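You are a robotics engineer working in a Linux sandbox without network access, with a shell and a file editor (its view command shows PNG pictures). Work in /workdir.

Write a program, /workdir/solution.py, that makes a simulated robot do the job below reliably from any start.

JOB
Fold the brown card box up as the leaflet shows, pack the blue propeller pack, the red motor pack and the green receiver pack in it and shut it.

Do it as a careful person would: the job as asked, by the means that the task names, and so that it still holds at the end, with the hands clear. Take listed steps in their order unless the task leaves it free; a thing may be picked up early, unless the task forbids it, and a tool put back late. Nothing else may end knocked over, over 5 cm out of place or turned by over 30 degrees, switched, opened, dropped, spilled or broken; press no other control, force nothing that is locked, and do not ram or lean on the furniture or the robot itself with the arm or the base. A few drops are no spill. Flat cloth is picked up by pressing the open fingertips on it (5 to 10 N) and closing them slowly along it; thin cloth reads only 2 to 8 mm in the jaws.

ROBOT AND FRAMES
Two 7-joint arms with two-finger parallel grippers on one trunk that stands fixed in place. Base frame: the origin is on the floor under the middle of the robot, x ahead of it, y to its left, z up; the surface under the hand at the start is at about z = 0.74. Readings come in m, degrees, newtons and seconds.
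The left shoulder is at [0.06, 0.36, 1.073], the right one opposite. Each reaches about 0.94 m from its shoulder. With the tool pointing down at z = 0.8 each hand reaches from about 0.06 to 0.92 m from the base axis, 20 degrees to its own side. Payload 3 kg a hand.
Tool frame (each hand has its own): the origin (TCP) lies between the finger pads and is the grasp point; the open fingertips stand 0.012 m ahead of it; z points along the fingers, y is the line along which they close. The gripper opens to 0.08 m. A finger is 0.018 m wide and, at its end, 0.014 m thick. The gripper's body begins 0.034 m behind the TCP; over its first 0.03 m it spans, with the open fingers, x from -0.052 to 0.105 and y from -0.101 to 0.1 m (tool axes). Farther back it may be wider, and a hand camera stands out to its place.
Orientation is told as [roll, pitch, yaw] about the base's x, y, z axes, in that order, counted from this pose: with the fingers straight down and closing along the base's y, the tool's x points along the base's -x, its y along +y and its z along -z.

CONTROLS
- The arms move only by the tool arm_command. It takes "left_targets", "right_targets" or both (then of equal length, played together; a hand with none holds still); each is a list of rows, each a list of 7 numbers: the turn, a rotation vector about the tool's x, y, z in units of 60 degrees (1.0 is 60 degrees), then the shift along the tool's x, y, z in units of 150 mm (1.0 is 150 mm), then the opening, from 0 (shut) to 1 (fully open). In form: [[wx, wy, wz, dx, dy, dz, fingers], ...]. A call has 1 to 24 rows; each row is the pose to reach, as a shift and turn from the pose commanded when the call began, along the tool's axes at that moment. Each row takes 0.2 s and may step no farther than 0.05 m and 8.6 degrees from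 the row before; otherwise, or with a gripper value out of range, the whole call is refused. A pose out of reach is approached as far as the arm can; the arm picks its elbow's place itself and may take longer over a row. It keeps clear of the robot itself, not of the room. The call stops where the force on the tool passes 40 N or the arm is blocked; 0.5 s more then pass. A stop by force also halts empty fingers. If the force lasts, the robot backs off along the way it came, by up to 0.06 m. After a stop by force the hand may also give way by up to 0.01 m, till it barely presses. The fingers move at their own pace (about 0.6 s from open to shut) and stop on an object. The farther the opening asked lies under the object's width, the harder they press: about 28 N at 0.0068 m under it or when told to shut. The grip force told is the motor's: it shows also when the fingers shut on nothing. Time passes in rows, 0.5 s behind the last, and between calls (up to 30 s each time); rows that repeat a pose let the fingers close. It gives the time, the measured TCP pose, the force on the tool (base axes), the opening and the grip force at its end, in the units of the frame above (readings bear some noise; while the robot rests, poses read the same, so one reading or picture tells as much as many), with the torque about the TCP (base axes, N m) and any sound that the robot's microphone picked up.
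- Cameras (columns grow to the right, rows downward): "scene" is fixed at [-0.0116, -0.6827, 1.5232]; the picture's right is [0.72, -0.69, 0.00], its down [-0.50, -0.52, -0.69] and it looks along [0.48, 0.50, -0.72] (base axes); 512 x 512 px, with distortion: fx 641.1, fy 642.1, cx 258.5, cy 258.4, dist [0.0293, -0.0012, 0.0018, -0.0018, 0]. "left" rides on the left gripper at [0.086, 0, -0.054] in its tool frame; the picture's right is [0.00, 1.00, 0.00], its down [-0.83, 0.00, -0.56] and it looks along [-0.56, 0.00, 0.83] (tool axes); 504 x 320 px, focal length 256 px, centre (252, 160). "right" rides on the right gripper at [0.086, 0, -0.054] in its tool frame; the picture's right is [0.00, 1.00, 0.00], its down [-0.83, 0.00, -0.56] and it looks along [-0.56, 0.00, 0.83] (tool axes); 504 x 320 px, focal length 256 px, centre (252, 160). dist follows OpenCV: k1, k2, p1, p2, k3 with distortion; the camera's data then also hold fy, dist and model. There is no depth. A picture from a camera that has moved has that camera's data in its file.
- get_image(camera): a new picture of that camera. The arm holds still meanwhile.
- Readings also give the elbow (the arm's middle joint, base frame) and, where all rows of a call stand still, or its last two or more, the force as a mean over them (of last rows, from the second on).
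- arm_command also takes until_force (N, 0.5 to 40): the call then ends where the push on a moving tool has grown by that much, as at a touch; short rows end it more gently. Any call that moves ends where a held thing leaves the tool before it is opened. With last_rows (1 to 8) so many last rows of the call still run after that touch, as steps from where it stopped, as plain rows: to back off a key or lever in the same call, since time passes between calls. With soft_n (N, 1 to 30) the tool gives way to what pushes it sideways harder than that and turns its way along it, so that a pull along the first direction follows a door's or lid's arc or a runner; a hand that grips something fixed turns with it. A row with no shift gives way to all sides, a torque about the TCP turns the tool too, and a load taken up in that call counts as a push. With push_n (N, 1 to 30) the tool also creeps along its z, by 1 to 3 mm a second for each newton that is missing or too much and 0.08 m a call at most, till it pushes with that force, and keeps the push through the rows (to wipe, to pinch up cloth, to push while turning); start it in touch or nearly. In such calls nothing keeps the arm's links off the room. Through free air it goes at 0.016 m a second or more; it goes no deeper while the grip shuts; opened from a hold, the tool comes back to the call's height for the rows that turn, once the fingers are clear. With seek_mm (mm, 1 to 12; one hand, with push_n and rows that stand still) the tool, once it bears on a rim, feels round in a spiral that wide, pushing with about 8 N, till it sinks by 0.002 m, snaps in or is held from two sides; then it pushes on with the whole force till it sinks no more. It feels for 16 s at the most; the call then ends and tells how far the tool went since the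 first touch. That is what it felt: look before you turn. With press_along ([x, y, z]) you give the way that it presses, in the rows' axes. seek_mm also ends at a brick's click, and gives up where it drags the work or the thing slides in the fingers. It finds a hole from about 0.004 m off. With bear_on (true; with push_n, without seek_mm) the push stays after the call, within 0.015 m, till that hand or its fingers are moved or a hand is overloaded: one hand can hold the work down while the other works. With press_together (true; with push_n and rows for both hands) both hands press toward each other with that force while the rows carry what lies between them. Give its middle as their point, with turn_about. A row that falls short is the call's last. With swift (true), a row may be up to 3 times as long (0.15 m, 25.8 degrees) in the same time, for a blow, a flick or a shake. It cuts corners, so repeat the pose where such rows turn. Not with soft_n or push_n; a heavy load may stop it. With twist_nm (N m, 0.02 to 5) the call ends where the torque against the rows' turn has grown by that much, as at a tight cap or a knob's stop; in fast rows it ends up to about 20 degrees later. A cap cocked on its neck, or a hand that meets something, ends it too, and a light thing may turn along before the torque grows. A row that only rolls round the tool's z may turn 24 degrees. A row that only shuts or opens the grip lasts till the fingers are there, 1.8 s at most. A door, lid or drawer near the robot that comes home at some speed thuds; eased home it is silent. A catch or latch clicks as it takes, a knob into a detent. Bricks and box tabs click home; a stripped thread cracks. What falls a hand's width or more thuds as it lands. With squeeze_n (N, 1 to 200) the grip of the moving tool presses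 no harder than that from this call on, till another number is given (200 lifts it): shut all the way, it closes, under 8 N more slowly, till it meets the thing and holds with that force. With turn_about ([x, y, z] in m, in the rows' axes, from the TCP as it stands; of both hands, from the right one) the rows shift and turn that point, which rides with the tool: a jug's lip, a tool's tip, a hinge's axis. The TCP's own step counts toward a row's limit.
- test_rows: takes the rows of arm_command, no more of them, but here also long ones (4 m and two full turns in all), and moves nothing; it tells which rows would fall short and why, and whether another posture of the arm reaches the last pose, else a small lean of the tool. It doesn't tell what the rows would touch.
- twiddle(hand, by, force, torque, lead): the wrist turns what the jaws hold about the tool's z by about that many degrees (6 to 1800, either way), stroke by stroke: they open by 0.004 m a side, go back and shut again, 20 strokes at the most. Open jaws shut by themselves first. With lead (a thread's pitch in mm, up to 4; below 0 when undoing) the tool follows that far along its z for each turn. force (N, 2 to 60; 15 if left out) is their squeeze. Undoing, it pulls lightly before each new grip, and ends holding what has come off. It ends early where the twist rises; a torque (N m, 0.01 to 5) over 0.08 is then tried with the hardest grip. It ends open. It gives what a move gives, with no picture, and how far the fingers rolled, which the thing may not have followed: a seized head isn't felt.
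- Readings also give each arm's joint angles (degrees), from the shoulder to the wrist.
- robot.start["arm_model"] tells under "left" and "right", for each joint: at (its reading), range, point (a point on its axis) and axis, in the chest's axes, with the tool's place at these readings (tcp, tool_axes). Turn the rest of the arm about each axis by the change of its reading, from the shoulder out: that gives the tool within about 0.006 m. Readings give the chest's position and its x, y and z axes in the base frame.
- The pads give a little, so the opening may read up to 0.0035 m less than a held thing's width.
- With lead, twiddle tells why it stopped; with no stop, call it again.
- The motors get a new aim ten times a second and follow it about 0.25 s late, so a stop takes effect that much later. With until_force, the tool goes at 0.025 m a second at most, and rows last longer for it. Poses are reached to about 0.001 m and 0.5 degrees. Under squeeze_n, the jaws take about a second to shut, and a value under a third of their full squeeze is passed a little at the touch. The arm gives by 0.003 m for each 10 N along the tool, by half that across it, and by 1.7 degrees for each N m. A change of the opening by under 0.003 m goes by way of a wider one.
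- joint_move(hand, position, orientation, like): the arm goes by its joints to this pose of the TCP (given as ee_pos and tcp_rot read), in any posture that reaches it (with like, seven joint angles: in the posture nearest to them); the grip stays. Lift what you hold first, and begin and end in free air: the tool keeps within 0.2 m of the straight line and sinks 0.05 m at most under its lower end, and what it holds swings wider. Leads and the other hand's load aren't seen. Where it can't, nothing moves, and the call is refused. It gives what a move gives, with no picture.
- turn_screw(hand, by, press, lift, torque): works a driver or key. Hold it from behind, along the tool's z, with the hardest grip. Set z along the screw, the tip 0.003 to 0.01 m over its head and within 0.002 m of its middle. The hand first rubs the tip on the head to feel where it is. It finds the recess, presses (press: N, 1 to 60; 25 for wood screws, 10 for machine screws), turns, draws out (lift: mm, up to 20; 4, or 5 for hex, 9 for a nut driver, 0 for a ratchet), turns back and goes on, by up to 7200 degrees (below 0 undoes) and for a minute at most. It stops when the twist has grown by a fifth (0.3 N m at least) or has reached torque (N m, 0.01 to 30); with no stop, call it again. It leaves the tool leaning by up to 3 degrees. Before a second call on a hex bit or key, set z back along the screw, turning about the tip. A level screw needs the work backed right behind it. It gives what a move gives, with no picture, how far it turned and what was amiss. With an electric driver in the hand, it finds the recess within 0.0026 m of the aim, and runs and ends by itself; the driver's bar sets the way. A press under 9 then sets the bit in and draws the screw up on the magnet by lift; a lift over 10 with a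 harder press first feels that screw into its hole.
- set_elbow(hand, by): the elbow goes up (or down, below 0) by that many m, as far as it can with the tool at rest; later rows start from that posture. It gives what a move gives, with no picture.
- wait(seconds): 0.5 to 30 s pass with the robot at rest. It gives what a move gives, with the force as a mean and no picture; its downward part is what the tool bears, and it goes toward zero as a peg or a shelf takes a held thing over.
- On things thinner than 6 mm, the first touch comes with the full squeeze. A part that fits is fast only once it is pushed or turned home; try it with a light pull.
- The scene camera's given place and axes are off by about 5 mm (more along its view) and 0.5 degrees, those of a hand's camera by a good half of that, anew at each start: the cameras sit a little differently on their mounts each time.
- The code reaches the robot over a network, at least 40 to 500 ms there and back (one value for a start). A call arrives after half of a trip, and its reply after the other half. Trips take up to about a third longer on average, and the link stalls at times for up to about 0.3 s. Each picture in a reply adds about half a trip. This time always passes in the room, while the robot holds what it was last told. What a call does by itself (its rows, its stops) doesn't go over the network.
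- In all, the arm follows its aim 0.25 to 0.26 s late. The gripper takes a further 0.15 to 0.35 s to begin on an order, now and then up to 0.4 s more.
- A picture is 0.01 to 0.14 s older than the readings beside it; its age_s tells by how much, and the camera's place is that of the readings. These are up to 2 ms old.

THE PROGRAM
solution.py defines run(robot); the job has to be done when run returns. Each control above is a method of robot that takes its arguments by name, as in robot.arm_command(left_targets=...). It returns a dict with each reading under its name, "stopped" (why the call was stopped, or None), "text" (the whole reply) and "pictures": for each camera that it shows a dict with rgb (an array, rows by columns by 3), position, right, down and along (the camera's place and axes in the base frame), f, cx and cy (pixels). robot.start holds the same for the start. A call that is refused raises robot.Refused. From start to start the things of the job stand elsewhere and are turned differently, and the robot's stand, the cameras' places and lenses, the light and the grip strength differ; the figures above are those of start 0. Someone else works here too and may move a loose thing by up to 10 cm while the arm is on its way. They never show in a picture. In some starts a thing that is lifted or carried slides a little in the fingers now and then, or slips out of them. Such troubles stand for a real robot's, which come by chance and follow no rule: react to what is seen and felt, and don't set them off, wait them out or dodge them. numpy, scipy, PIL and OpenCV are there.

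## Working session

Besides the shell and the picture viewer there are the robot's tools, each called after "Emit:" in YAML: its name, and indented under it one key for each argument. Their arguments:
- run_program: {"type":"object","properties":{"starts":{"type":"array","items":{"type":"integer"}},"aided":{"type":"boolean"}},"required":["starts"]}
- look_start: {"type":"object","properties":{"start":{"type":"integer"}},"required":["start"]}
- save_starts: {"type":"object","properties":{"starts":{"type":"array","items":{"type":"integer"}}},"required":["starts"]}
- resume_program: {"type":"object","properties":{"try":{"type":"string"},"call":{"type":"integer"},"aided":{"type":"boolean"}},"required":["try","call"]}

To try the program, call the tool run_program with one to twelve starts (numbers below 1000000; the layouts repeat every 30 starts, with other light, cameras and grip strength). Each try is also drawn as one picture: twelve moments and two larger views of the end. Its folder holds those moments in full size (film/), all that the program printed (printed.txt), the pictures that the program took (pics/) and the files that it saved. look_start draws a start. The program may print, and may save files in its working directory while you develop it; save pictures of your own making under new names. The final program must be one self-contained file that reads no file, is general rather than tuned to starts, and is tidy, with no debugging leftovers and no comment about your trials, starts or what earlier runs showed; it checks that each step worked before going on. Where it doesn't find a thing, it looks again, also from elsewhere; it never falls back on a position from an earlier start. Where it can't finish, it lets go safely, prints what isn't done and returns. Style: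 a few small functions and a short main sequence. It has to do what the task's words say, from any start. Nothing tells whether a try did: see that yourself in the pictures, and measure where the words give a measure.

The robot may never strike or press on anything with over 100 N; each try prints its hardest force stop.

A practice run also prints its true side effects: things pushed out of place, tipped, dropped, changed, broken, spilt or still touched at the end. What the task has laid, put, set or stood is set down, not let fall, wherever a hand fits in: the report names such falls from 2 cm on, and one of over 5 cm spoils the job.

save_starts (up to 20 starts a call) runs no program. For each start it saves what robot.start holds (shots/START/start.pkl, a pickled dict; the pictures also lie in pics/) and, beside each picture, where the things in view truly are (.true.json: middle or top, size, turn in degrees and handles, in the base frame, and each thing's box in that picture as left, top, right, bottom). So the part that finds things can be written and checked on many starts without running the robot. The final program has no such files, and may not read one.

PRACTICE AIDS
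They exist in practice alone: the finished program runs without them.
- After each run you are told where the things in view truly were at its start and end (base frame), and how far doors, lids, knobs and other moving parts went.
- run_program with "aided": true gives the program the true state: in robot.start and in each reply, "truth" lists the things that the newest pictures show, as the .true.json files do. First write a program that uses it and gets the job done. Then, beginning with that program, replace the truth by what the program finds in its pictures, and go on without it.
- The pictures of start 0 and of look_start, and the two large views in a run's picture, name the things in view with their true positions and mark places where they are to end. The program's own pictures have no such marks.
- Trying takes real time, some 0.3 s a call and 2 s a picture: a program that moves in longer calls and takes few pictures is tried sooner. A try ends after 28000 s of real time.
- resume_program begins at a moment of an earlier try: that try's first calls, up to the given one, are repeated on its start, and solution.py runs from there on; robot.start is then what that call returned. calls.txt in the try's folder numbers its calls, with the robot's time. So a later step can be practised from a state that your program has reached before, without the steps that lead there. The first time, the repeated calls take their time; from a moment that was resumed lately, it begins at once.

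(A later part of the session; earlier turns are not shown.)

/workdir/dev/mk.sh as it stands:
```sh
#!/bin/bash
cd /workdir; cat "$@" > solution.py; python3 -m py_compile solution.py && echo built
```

```bash
cd /workdir; ls; wc -l src/*.py; cat src/main.py
```

```text
__pycache__
dev
mk.sh
old
parts.py
pics
runs
shots
solution.py
src
start0
   23 src/aided.py
   77 src/debug.py
  358 src/fold.py
  343 src/main.py
  170 src/motion.py
   43 src/scan.py
   12 src/t1.py
   34 src/t10.py
    9 src/t11.py
   13 src/t2.py
   21 src/t3.py
   21 src/t4.py
   31 src/t5.py
    8 src/t6.py
    2 src/t7.py
   14 src/t8.py
    9 src/t9.py
    8 src/tr.py
  363 src/vision.py
 1559 total


# ---------------------------------------------------------------- packing

GRIP_Z, CARRY_Z = 10, 76
GRIPPER = vec(*[(x, y, -34) for x in (-30, 30) for y in (-102, -50, 50, 102)], (-52, 0, -70), (105, -20, -40), (105, 20, -40))
Hold = namedtuple("Hold", "shift turn width rise lean", defaults=[0])


def outline(spot):
    """Points over the rectangle that something covers on the table."""
    return vec(*[spot.point(x * spot.size[0], y * spot.size[1]) for x, y in product(np.linspace(-0.5, 0.5, 5), repeat=2)])


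def distances(points, spot):
    """How far each point lies outside of that rectangle."""
    return (np.abs(spot.local(points)[:, :2]) - np.divide(spot.size[:2], 2)).max(axis=1)


def inside(box, margin=0):
    return box.sub(0, -2, 0, vec(140, 160) - margin)


def hand_at(spot, hold):
    return spot.sub(hold.shift, 0, hold.turn, (18, hold.width + 46))


def room(eyes, pack, spot, hold):
    """How much room the left hand has when it holds the pack so at that spot."""
    hand = hand_at(spot, hold)
    if not -150 < (hand.yaw + 180) % 360 - 180 < 66:
        return -100
    pose = hand.tip(0, 0, GRIP_Z + hold.rise)
    x, y, z = eyes.leaflet.local(pose.place + GRIPPER @ pose.axes.T).T
    taken = np.vstack([outline(hand), outline(spot)])
    walls = distances(outline(hand), inside(eyes.box))
    return min(np.maximum(0.5 * z - 0.866 * x, np.abs(y) - LEAFLET / 2).min(), TABLE_BACK - x.max(),
               np.linalg.norm(pose.place[:2] - SHOULDER["left"]) - 295, max(walls.min(), 4 - walls.max(), 4 * (GRIP_Z + hold.rise - WALL)),
               *[10 + distances(taken, at).min() for other, at in eyes.packs.items() if other != pack])


def best_hold(eyes, pack):
    spot = eyes.packs[pack]
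    length, width, top = spot.size
    rises = {part: np.clip(top - 22 - (0.4 - part) * polar(pack.size[0], spot.slope)[1], max(0, top - 48), top - 25).clip(0) for part in (0, -0.25, 0.25)}
    holds = [Hold(part * length, turn, width, rise, polar(min(spot.slope, 20), turn)[0]) for part, rise in rises.items() for turn in (0, 180)]
    holds += [Hold(0, turn, length, rises[0]) for turn in (90, -90) if length < 60 and spot.slope < 10]
    return max(holds, key=lambda hold: min(20, room(eyes, pack, spot, hold)) - abs(hold.shift) / 4 - hold.width / 8
               - 8 * eyes.hindered[pack, hold.shift, hold.width])


def holds_it(arms, hold):
    return abs(arms.pose("left").gap - hold.width) < 7


def find_pack(arms, eyes, pack):
    """Looks for a pack from high over several parts of the table."""
    beside = max(60, eyes.leaflet.origin[1] + 300 - eyes.box.origin[1])
    for y, lean in ((beside, 10), (beside, 24), (60, 20), (beside + 70, 14)):
        view = work_line(eyes).tip(20, y, 240, 0, 80, (lean, 0))
        arms.go("left", raised(arms.aim["left"], CARRY_Z + 20), level(view, CARRY_Z + 60), view, rest=1)
        if eyes.see_pack(pack):
            return
    if not eyes.see_leaning(pack):
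        raise Trouble(f"the {pack.name} was not found")


def come_over(arms, eyes, pack):
    """Comes over a pack and looks whether it is still there."""
    for _ in range(4):
        spot = eyes.packs[pack]
        over = hand_at(spot, best_hold(eyes, pack)).tip(0, 0, max(CARRY_Z, spot.size[2] + 20), gap=80)
        arms.go("left", raised(arms.aim["left"], CARRY_Z), drawn_in(eyes.box, over), over, rest=1)
        if not eyes.see_pack(pack):
            find_pack(arms, eyes, pack)
        if np.linalg.norm(eyes.packs[pack].origin - spot.origin) < 15:
            return
    raise Trouble(f"the {pack.name} does not keep its place")


def drag(arms, eyes, pack):
    """Presses lightly on a pack that lies too near the tray's walls for the fingers, and draws it away from them."""
    start, top = eyes.box.local(eyes.packs[pack].origin)[:2], eyes.packs[pack].size[2]
    beyond = np.abs(start) > (SIDE_X, WALL_Y)
    way = 30 * np.sign(start) * beyond if beyond.any() else 0.8 * vec(*pack.berth) - start
    touch = start + 10 * way / np.linalg.norm(way)
    arms.go("left", eyes.box.tip(*touch, max(CARRY_Z, top + 20)), rest=4)
    arms.move(left=[eyes.box.tip(*touch, GRIP_Z, pace=4)], rest=1, until_force=4)
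    arms.go("left", arms.shifted("left", (0, 0, GIVE * (arms.force("left")[2] - 6))), rest=1)
    arms.move(left=[arms.shifted("left", eyes.box.axes @ (*way, 0), pace=5)], rest=1, until_force=15)


def pick(arms, eyes, pack):
    """Grips the pack under the hand and lifts it."""
    hold = best_hold(eyes, pack)
    hand, gap = hand_at(eyes.packs[pack], hold), min(80, hold.width + 14)
    arms.go("left", *[hand.tip(0, 0, z + hold.rise, gap=gap, pace=pace) for z, pace in ((CARRY_Z, 40), (62, 10))], rest=1)
    if arms.move(left=[hand.tip(0, 0, GRIP_Z + hold.rise, gap=gap, pace=5)], rest=1, until_force=10):
        eyes.hindered[pack, hold.shift, hold.width] += 1
        raise Trouble(f"the fingers met something on their way round the {pack.name}")
    arms.grip("left", 0)
    if holds_it(arms, hold):
        arms.go("left", level(arms.aim["left"], 36 + hold.rise)._replace(pace=10))
    if not holds_it(arms, hold):
        raise Trouble(f"the {pack.name} is not in the fingers")
    return hold


def set_down(arms, eyes, pack, hold, spot, height):
    """Carries the held pack at `height` to the spot, lowers it till it stands, lets go and looks where it is."""
    def at(z, pace):
        return hand_at(spot, hold).tip(0, 0, z, lean=(hold.lean, 0), pace=pace)

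    arms.go("left", raised(arms.aim["left"], height + hold.rise)._replace(pace=20), at(height + hold.rise, 25), rest=1)
    if not holds_it(arms, hold):
        raise Trouble(f"the {pack.name} slipped out of the fingers")
    arms.move(left=[at(GRIP_Z + 14 + hold.rise, 10), at(GRIP_Z - 2, 3)], rest=1, until_force=6)
    arms.grip("left", hold.width + 7)
    arms.go("left", raised(arms.aim["left"], CARRY_Z)._replace(pace=20))
    if not eyes.see_pack(pack):
        find_pack(arms, eyes, pack)


def in_tray(eyes, pack):
    """Whether the pack lies on the tray's floor, clear of the lid's wings and flap and of the room that the next packs need."""
    floor, corners = inside(eyes.box, (13, 10)), outline(eyes.packs[pack])
    needed = [eyes.box.sub(*later.berth, 0, vec(*later.size) + (0, 32, 0)) for later in PACKS[PACKS.index(pack) + 1:]
              if distances(outline(eyes.packs[later]), floor).max() > 0]
    flat = eyes.packs[pack].slope < 10 and eyes.packs[pack].size[2] < 45
    return flat and distances(corners, floor).max() < 0 and all(distances(corners, spot).min() > 0 for spot in needed)


def stow(arms, eyes, pack):
    """Lays a pack in its berth; a long one that had to be taken by its ends is first laid beside the tray, for a new grip."""
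    arms.go("right", eyes.box.tip(40, -350, HIGH + 45, 0, 80, (24, -10)))
    come_over(arms, eyes, pack)
    spot, hold = eyes.packs[pack], best_hold(eyes, pack)
    if distances(outline(spot), inside(eyes.box)).min() < 35 and room(eyes, pack, spot, hold) < 4 + 8 * eyes.hindered[pack, hold.shift, hold.width]:
        return drag(arms, eyes, pack)
    hold = pick(arms, eyes, pack)
    x, y, yaw = (*pack.berth, 0) if hold.width < 50 else (20, 138, ACROSS["left"])
    set_down(arms, eyes, pack, hold, eyes.box.sub(x, y, yaw - hold.turn, eyes.packs[pack].size), CARRY_Z)


def in_the_way(spot, lane):
    return any(distances(outline(spot), part).min() < 0 for part in lane)


def put_aside(arms, eyes, pack, lane):
    """Moves a pack to a free spot beside the leaflet where each pack can still be gripped."""
    def ease(spot):
        eyes.packs[pack] = spot
        return sum(min(17, room(eyes, each, at, hold if each == pack else best_hold(eyes, each))) for each, at in eyes.packs.items())

    come_over(arms, eyes, pack)
    hold, start = pick(arms, eyes, pack), eyes.packs[pack]
    spots = [eyes.leaflet.sub(x, y, yaw - hold.turn, start.size)
             for yaw, x, y in product((-90, 0), range(50, -121, -10), range(280, 381, 10))]
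    spots = [spot for spot in spots if not in_the_way(spot, lane) and eyes.leaflet.local(outline(spot))[:, 1].max() < TABLE_LEFT]
    eyes.packs[pack] = max(spots, key=ease, default=start)
    set_down(arms, eyes, pack, hold, eyes.packs[pack], CARRY_Z if eyes.box.fold["far side"] > STARTED else 42)


def clear_lane(arms, eyes, goal, parts):
    """Tells whether the box's way to `goal` is free, or else moves a pack out of it; `parts` are the room that the box needs."""
    way = ((eyes.box.toward(goal, 0.5), 44), (goal, 0))
    lane = [frame.sub(0, 0, 0, np.subtract(part, less)) for frame, less in way for part in parts]
    for pack in sorted(PACKS, key=lambda pack: -eyes.packs[pack].origin[0]):
        if in_the_way(eyes.packs[pack], lane):
            put_aside(arms, eyes, pack, lane)
            return False
    return True


# ---------------------------------------------------------------- the job

BLANK_ROOM, TRAY_ROOM = ((275, 312), (205, 456)), ((190, 256),)


def work_line(eyes):
    """The box's place brought onto the line, in front of the leaflet, along which the hands have room all round it."""
    return Frame(eyes.leaflet.origin[0] - 188, eyes.box.origin[1], 0)


def blank_goal(eyes):
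    """Where both arms reach all round the blank, and it needs the least room from the packs."""
    x = work_line(eyes).origin[0]
    corners = np.vstack([outline(spot) for spot in eyes.packs.values()])
    free = min(corners[np.abs(corners[:, 0] - x) < 105, 1], default=1000) - 234
    return Frame(x, max(np.interp(x, (366, 414, 464, 514), (-90, -150, -180, -160)), min(eyes.box.origin[1], free, -20)), 0)


def blank_error(eyes):
    goal = blank_goal(eyes)
    return max(abs(goal.local(eyes.box.point(0, y))[0]) for y in (158, -325)), goal.local(eyes.box.origin)[1]


def blank_placed(eyes):
    (across, along), slack = blank_error(eyes), 3 if eyes.box.fold["far side"] > STARTED else 1
    return eyes.box.fold["front wall"] > 20 or (across < 7 * slack and -12 * slack < along < 8 * slack)


def place_blank(arms, eyes):
    box, goal, (across, along) = eyes.box, blank_goal(eyes), blank_error(eyes)
    if not clear_lane(arms, eyes, goal, BLANK_ROOM):
        return
    if across < 20 and along < -12:
        shove_blank(arms, box, -along)
    else:
        square_blank(arms, box, goal.sub(0, min(along, 0)))


def tray_goal(eyes):
    """Where both arms reach the lid."""
    x = work_line(eyes).origin[0]
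    return Frame(x, max(np.interp(x, (380, 410, 464, 514), (15, -85, -60, -20)), eyes.box.origin[1]), 0)


def tray_placed(eyes):
    error = max(np.linalg.norm(tray_goal(eyes).local(eyes.box.point(0, y)) - (0, y, 0)) for y in (0, -300))
    return eyes.box.fold["back wall"] > 25 or error < (30 if eyes.box.fold["far wing"] > STARTED else 14)


def place_tray(arms, eyes):
    goal = tray_goal(eyes)
    if clear_lane(arms, eyes, goal, TRAY_ROOM):
        slide(arms, eyes.box, goal)


def shut(arms, eyes):
    swing_lid(arms, eyes.box)
    if not eyes.see_box({"back wall": 91, "lid": 61}, ["left"]):
        raise Trouble("the box was not seen with its lid ajar")
    tuck_flap(arms, eyes.box)


Step = namedtuple("Step", "name act done expect tries", defaults=[{}, 3])


def folding(act, args, least, expect):
    """A step that is done once the first panel in `expect` stands at that angle at least."""
    panel = next(iter(expect))
    return Step(f"fold the {panel} to {expect[panel]} degrees", lambda arms, eyes: act(arms, eyes.box, *args),
                lambda eyes: eyes.box.fold[panel] > least, expect)


TRAY = [Step("lay the blank straight", place_blank, blank_placed, tries=12),
        *[folding(start_side, [side], STARTED, {f"{name} side": 19}) for side, name in SIDES],
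        *[folding(fold_side, [side], 50, {f"{name} side": 63}) for side, name in SIDES],
        *[folding(fold_ear, [side, end], 60, {f"{name} {part} ear": 90}) for end, part in ENDS for side, name in SIDES[::-1]],
        folding(raise_front, [], 21, {"front wall": 33, "wall top": 17, "inner wall": 4})]
LOCK = [Step("lock the front wall", lambda arms, eyes: lock_front(arms, eyes.box), lambda eyes: eyes.arms.clicks > 1 and eyes.box.fold["front wall"] > 82,
             {"front wall": 90, "wall top": 85, "inner wall": 95, "far side": 90, "near side": 90}, 2)]
COVER = [Step("draw the tray along", place_tray, tray_placed, tries=7),
         *[folding(start_wing, [side], STARTED, {f"{name} wing": 19}) for side, name in SIDES],
         *[folding(fold_wing, [side], 70, {f"{name} wing": 90}) for side, name in SIDES],
         folding(lift_lid, [], 6, {"back wall": 12}),
         folding(raise_back, [], 25, {"back wall": 33, "flap": 49})]
PACKING = [Step(f"pack the {pack.name}", partial(stow, pack=pack), partial(in_tray, pack=pack), tries=7) for pack in PACKS]
SHUTTING = [Step("shut the lid", shut, lambda eyes: eyes.box.fold["lid"] > 82, {"back wall": 88, "lid": 91, "flap": 87})]


def let_go(arms):
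    """Sets down a pack that is still held, and opens the fingers a little where they hold something."""
    if arms.aim["left"].gap == 0 and arms.pose("left").gap > 14:
        arms.move(left=[level(arms.aim["left"], GRIP_Z - 2)._replace(pace=8)], until_force=6)
    for hand in HANDS:
        gap = arms.pose(hand).gap
        arms.move(**{hand: [arms.shifted(hand, gap=min(80, gap + 14) if gap > 0.8 else 0)]}, rest=1, squeeze_n=200)


def stand_back(arms, eyes, lid_up=False, higher=0):
    """Brings the hands to where their cameras see the whole box."""
    line, (height, view) = work_line(eyes), (HIGH + 20, HIGH + 45) if lid_up else (CLEAR, HIGH)
    try:
        travel(arms, line, height, **{hand: line.tip(22, LANE[hand], view + higher, 0, 80, (24, 0)) for hand in HANDS})
    finally:
        for hand in HANDS:
            if fingertips(arms.pose(hand))[2] > TABLE + HIGH - 20:
                arms.unwind(hand)


def look_over(arms, eyes, expect):
    """Stands back and looks at the box, if need be again and from higher up."""
    for higher in (0, 10, 70, 130):
        try:
            stand_back(arms, eyes, max(eyes.box.fold["back wall"], expect.get("back wall", 0)) > 6, higher)
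            if eyes.see_box(expect):
                return
        except Trouble as trouble:
            print(f"While standing back: {trouble}")
    raise Trouble("the box was not found")


def work(arms, eyes, steps):
    """Does the first step that is not done yet and looks at the outcome, unless it was felt, till all are done."""
    tries = Counter()
    while step := next((step for step in steps if not step.done(eyes)), None):
        tries[step.name] += 1
        if tries[step.name] > step.tries:
            raise Trouble(f"could not {step.name}")
        try:
            felt = step.act(arms, eyes)
        except Trouble as trouble:
            print(f"While trying to {step.name}: {trouble}")
            felt = let_go(arms)
        eyes.believe(eyes.folded(step.expect if felt else {}))
        look_over(arms, eyes, {} if felt else step.expect)


def survey(arms, eyes):
    """Finds the things from high up, and then views the blank from two more ways with each hand to set the cameras right."""
    for y in (-60, -10, -110, -60):
        high = {hand: Frame(390, y, 0).tip(0, 1.15 * LANE[hand], 290, 0, 80, (20, 0)) for hand in HANDS}
        arms.both(**{hand: [arms.shifted(hand, (420 - arms.aim[hand].place[0], 0, 0)), high[hand]] for hand in HANDS}, rest=1)
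        if not eyes.find_things(views := eyes.views()):
            continue
        arms.both(**{hand: [work_line(eyes).tip(25, LANE[hand], HIGH - 30, ACROSS[hand], 80)] for hand in HANDS}, rest=1)
        views += eyes.views()
        stand_back(arms, eyes)
        if eyes.find_things(views + eyes.views()):
            break
    else:
        raise Trouble("the blank and the leaflet were not found")
    for pack in PACKS:
        if pack not in eyes.packs:
            find_pack(arms, eyes, pack)


def run(robot):
    arms = Arms(robot)
    eyes = Eyes(arms)
    to_do = {"fold up the tray": TRAY, "lock the front wall": LOCK, "crease the lid": COVER, "pack the packs": PACKING, "shut the box": SHUTTING}
    try:
        survey(arms, eyes)
        for name in list(to_do):
            work(arms, eyes, to_do[name])
            del to_do[name]
        print("The box is folded, packed and shut.")
    except (Trouble, robot.Refused) as trouble:
        let_go(arms)
        arms.move(**{hand: [raised(arms.aim[hand], CLEAR + 30)] for hand in HANDS})
        print(f"Stopped: {trouble}. Not done: {', '.join(to_do)}.")
```

```bash
cd /workdir; cat src/motion.py; cat dev/mkdrop.sh; cat dev/d.sh; cat mk.sh
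```

```text
"""Fold a card mailer box, pack three packs in it and shut it.

Lengths are in mm and angles in degrees.  The box's own frame has its origin on the table under the
middle of the base, x across the box (away from the robot), y toward the front wall and z up.
"""
import re
from collections import Counter, namedtuple
from contextlib import suppress
from functools import partial
from itertools import product

import cv2
import numpy as np
from scipy.ndimage import gaussian_filter1d
from scipy.spatial.transform import Rotation

HANDS = ("left", "right")
DOWN = np.diag([-1.0, 1.0, -1.0])
TABLE, CLEAR = 740.0, 90.0
ARM_GIVE = np.array([0.15, 0.15, 0.3])
Pose = namedtuple("Pose", "place axes gap pace", defaults=[40.0])


class Trouble(Exception):
    """A step did not come out as it should."""


def vec(*values):
    return np.array(values, float)


def turn(axis, angle):
    return Rotation.from_euler(axis, angle, degrees=True).as_matrix()


def polar(radius, angle):
    return radius * vec(np.cos(np.radians(angle)), np.sin(np.radians(angle)))


# ---------------------------------------------------------------- arms

class Arms:
    """Moves the hands through poses given in the base frame."""

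    def __init__(self, robot):
        self.robot, self.reading, self.clicks = robot, robot.start, 0
        self.aim = {hand: self.pose(hand) for hand in HANDS}

    def note(self, reading):
        self.reading = reading
        self.clicks += reading["text"].count("click")

    def pose(self, hand):
        r = self.reading
        return Pose(1000 * vec(*r[hand + "_ee_pos"]), turn("xyz", r[hand + "_tcp_rot"]) @ DOWN,
                    float(np.clip(1000 * r[hand + "_gripper_width"], 0, 80)))

    def force(self, hand):
        return vec(*self.reading.get(hand + "_mean force", self.reading[hand + "_ft_force"]))

    def look(self, camera):
        return self.robot.get_image(camera=camera)["pictures"][camera]

    def between(self, paths):
        """Cuts the hands' ways into rows, so that both hands reach each of their poses together."""
        last, rows = {hand: self.aim[hand] for hand in paths}, {hand: [] for hand in paths}
        for index in range(max(map(len, paths.values()))):
            goals = {hand: path[min(index, len(path) - 1)] for hand, path in paths.items()}
            spins = {h: Rotation.from_matrix(last[h].axes.T @ goal.axes).as_rotvec() for h, goal in goals.items()}
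            count = max(max(1, np.linalg.norm(goal.place - last[h].place) / goal.pace, np.degrees(np.linalg.norm(spins[h])) / 8)
                        for h, goal in goals.items())
            for part in np.linspace(0, 1, int(np.ceil(count - 1e-6)) + 1)[1:]:
                for h, goal in goals.items():
                    rows[h].append(Pose(last[h].place + part * (goal.place - last[h].place),
                                        last[h].axes @ Rotation.from_rotvec(part * spins[h]).as_matrix(), goal.gap))
            last = goals
        return rows

    def row(self, hand, pose):
        start = self.aim[hand]
        spin = np.degrees(Rotation.from_matrix(start.axes.T @ pose.axes).as_rotvec())
        return [*(spin / 60).tolist(), *(start.axes.T @ (pose.place - start.place) / 150).tolist(), pose.gap / 80]

    def play(self, paths, limits):
        """Sends one call of rows and tells why it was stopped, if it was."""
        rows = {hand + "_targets": [self.row(hand, pose) for pose in path] for hand, path in paths.items()}
        self.note(self.robot.arm_command(**rows, **limits))
        self.aim.update({hand: path[-1] for hand, path in paths.items()})
        short = max(np.linalg.norm(self.pose(hand).place - self.aim[hand].place) for hand in paths) > 15
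        why = self.reading["stopped"] or ("out of reach" if short and "out of reach" in self.reading["text"] else None)
        if why:
            self.note(self.robot.wait(seconds=0.8))
        for hand in HANDS:
            pose, aim, force = self.pose(hand), self.aim[hand], self.force(hand)
            if why or np.linalg.norm(force) < 1.8 < np.linalg.norm(pose.place - aim.place):
                self.aim[hand] = Pose(pose.place - pose.axes @ (ARM_GIVE * (force @ pose.axes)), pose.axes, aim.gap)
        return why

    def move(self, rest=0, spare=2, **paths_and_limits):
        """Plays left=[poses] and right=[poses], each at its pace in mm a row, and tells why it was stopped, if it was.

        After a jolt that has passed, both hands take up their poses again and the move goes on.
        """
        limits = {k: v for k, v in paths_and_limits.items() if k not in HANDS}
        paths = self.between({h: p for h, p in paths_and_limits.items() if h in HANDS})
        paths = {h: p + p[-1:] * rest for h, p in paths.items()}
        for first in range(0, max(map(len, paths.values())), 24):
            before = {h: [self.aim[h]._replace(pace=3)] for h in HANDS}
            why = self.play({h: p[first:first + 24] for h, p in paths.items()}, limits)
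            if why and spare and re.search(r"held thing left|limit at 4. N", why):
                row = re.search(r"row (\d+)", why)
                reached = first + max(0, int(row[1]) - 2) if row else first
                again = {h: [p[reached]._replace(pace=3), *p[reached + 1:]] for h, p in paths.items()}
                return self.move(spare=spare - 1, **{**before, **again}, **limits)
            if why:
                return why
        return None

    def both(self, **paths_and_options):
        why = self.move(**paths_and_options)
        if why:
            raise Trouble(f"a move was stopped: {why}")

    def go(self, hand, *poses, **options):
        self.both(**{hand: poses}, **options)

    def shifted(self, hand, shift=(0, 0, 0), gap=None, pace=40):
        aim = self.aim[hand]
        return Pose(aim.place + shift, aim.axes, aim.gap if gap is None else gap, pace)

    def unwind(self, hand):
        """Brings an arm whose elbow has wandered to one side back to its first posture, with the hand where it is."""
        if abs(self.reading[hand + "_joint angles"][2]) > 45:
            with suppress(self.robot.Refused):
                self.note(self.robot.joint_move(hand=hand, position=self.reading[hand + "_ee_pos"], orientation=self.reading[hand + "_tcp_rot"],
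                                                like=self.robot.start[hand + "_joint angles"]))
                self.aim[hand] = self.pose(hand)

    def grip(self, hand, gap, squeeze=200):
        """Opens or shuts the fingers, waits till they are there or bear on something, and tells their opening."""
        for _ in range(3):
            self.go(hand, self.shifted(hand, gap=gap), rest=1, squeeze_n=squeeze)
            if abs(self.pose(hand).gap - gap) < 1.5 or (gap == 0 and self.reading[hand + "_gripper_force"] > 5):
                break
        return self.pose(hand).gap


class Frame:
    """A place and a turn on the table, with the size and slope of what lies there; poses of the fingertips are told in it."""

    def __init__(self, x, y, yaw, size=(0, 0, 0), slope=0):
        self.origin, self.yaw, self.axes, self.size, self.slope = vec(x, y, TABLE), yaw, turn("z", yaw), size, slope

    def point(self, x, y, z=0.0):
        return self.origin + self.axes @ (x, y, z)

    def local(self, points):
        return (points - self.origin) @ self.axes

    def sub(self, x, y, yaw=0, size=(0, 0, 0)):
        return Frame(*self.point(x, y)[:2], self.yaw + yaw, size)

    def toward(self, other, part):
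        return Frame(*(self.origin + part * (other.origin - self.origin))[:2], self.yaw + part * (other.yaw - self.yaw))

    def tip(self, x, y, z, yaw=0, gap=0, lean=(0, 0), at=(0, 0), pace=40):
        """The pose that puts the point `at` of the fingertips' plane there; the wrist leans toward +x, +y."""
        axes = self.axes @ turn("y", lean[0]) @ turn("x", -lean[1]) @ turn("z", yaw) @ DOWN
        return Pose(self.point(x, y, z) - axes @ (*at, 12), axes, gap, pace)

mkdrop () 
{ 
    ( echo "STATE=$(grep '^(294,' runs/116_start220/state.txt)";
    echo "SEED,COUNTS=$1,$2";
    cat dev/drop.py ) > /tmp/probe.py;
    ./mk.sh /tmp/probe.py
}
bash /workdir/dev/g.sh $1 $2 "${3:-DROP|RESULT|LEAN|While|drag|passed its}" 400 | sed -E 's/ (fs|FW|ns|fw|wt|iw|nw|f|bw|l|nbe|fbe)=-?[0-9]+//g; s/; the commanded.*//; s/\(the readings.*//; s/err \[[^]]*\]//; s/While trying to pack the [a-z]+ [a-z]+ pack/W/; s/\[.stopped in row [0-9]+ \(left hand\): the force on the tool/stop/; s/changed by as.*//' | cut -c1-150
#!/bin/bash
cd /workdir/src; cat motion.py fold.py vision.py main.py debug.py "$@" > ../solution.py; python3 -m py_compile ../solution.py && echo built
```

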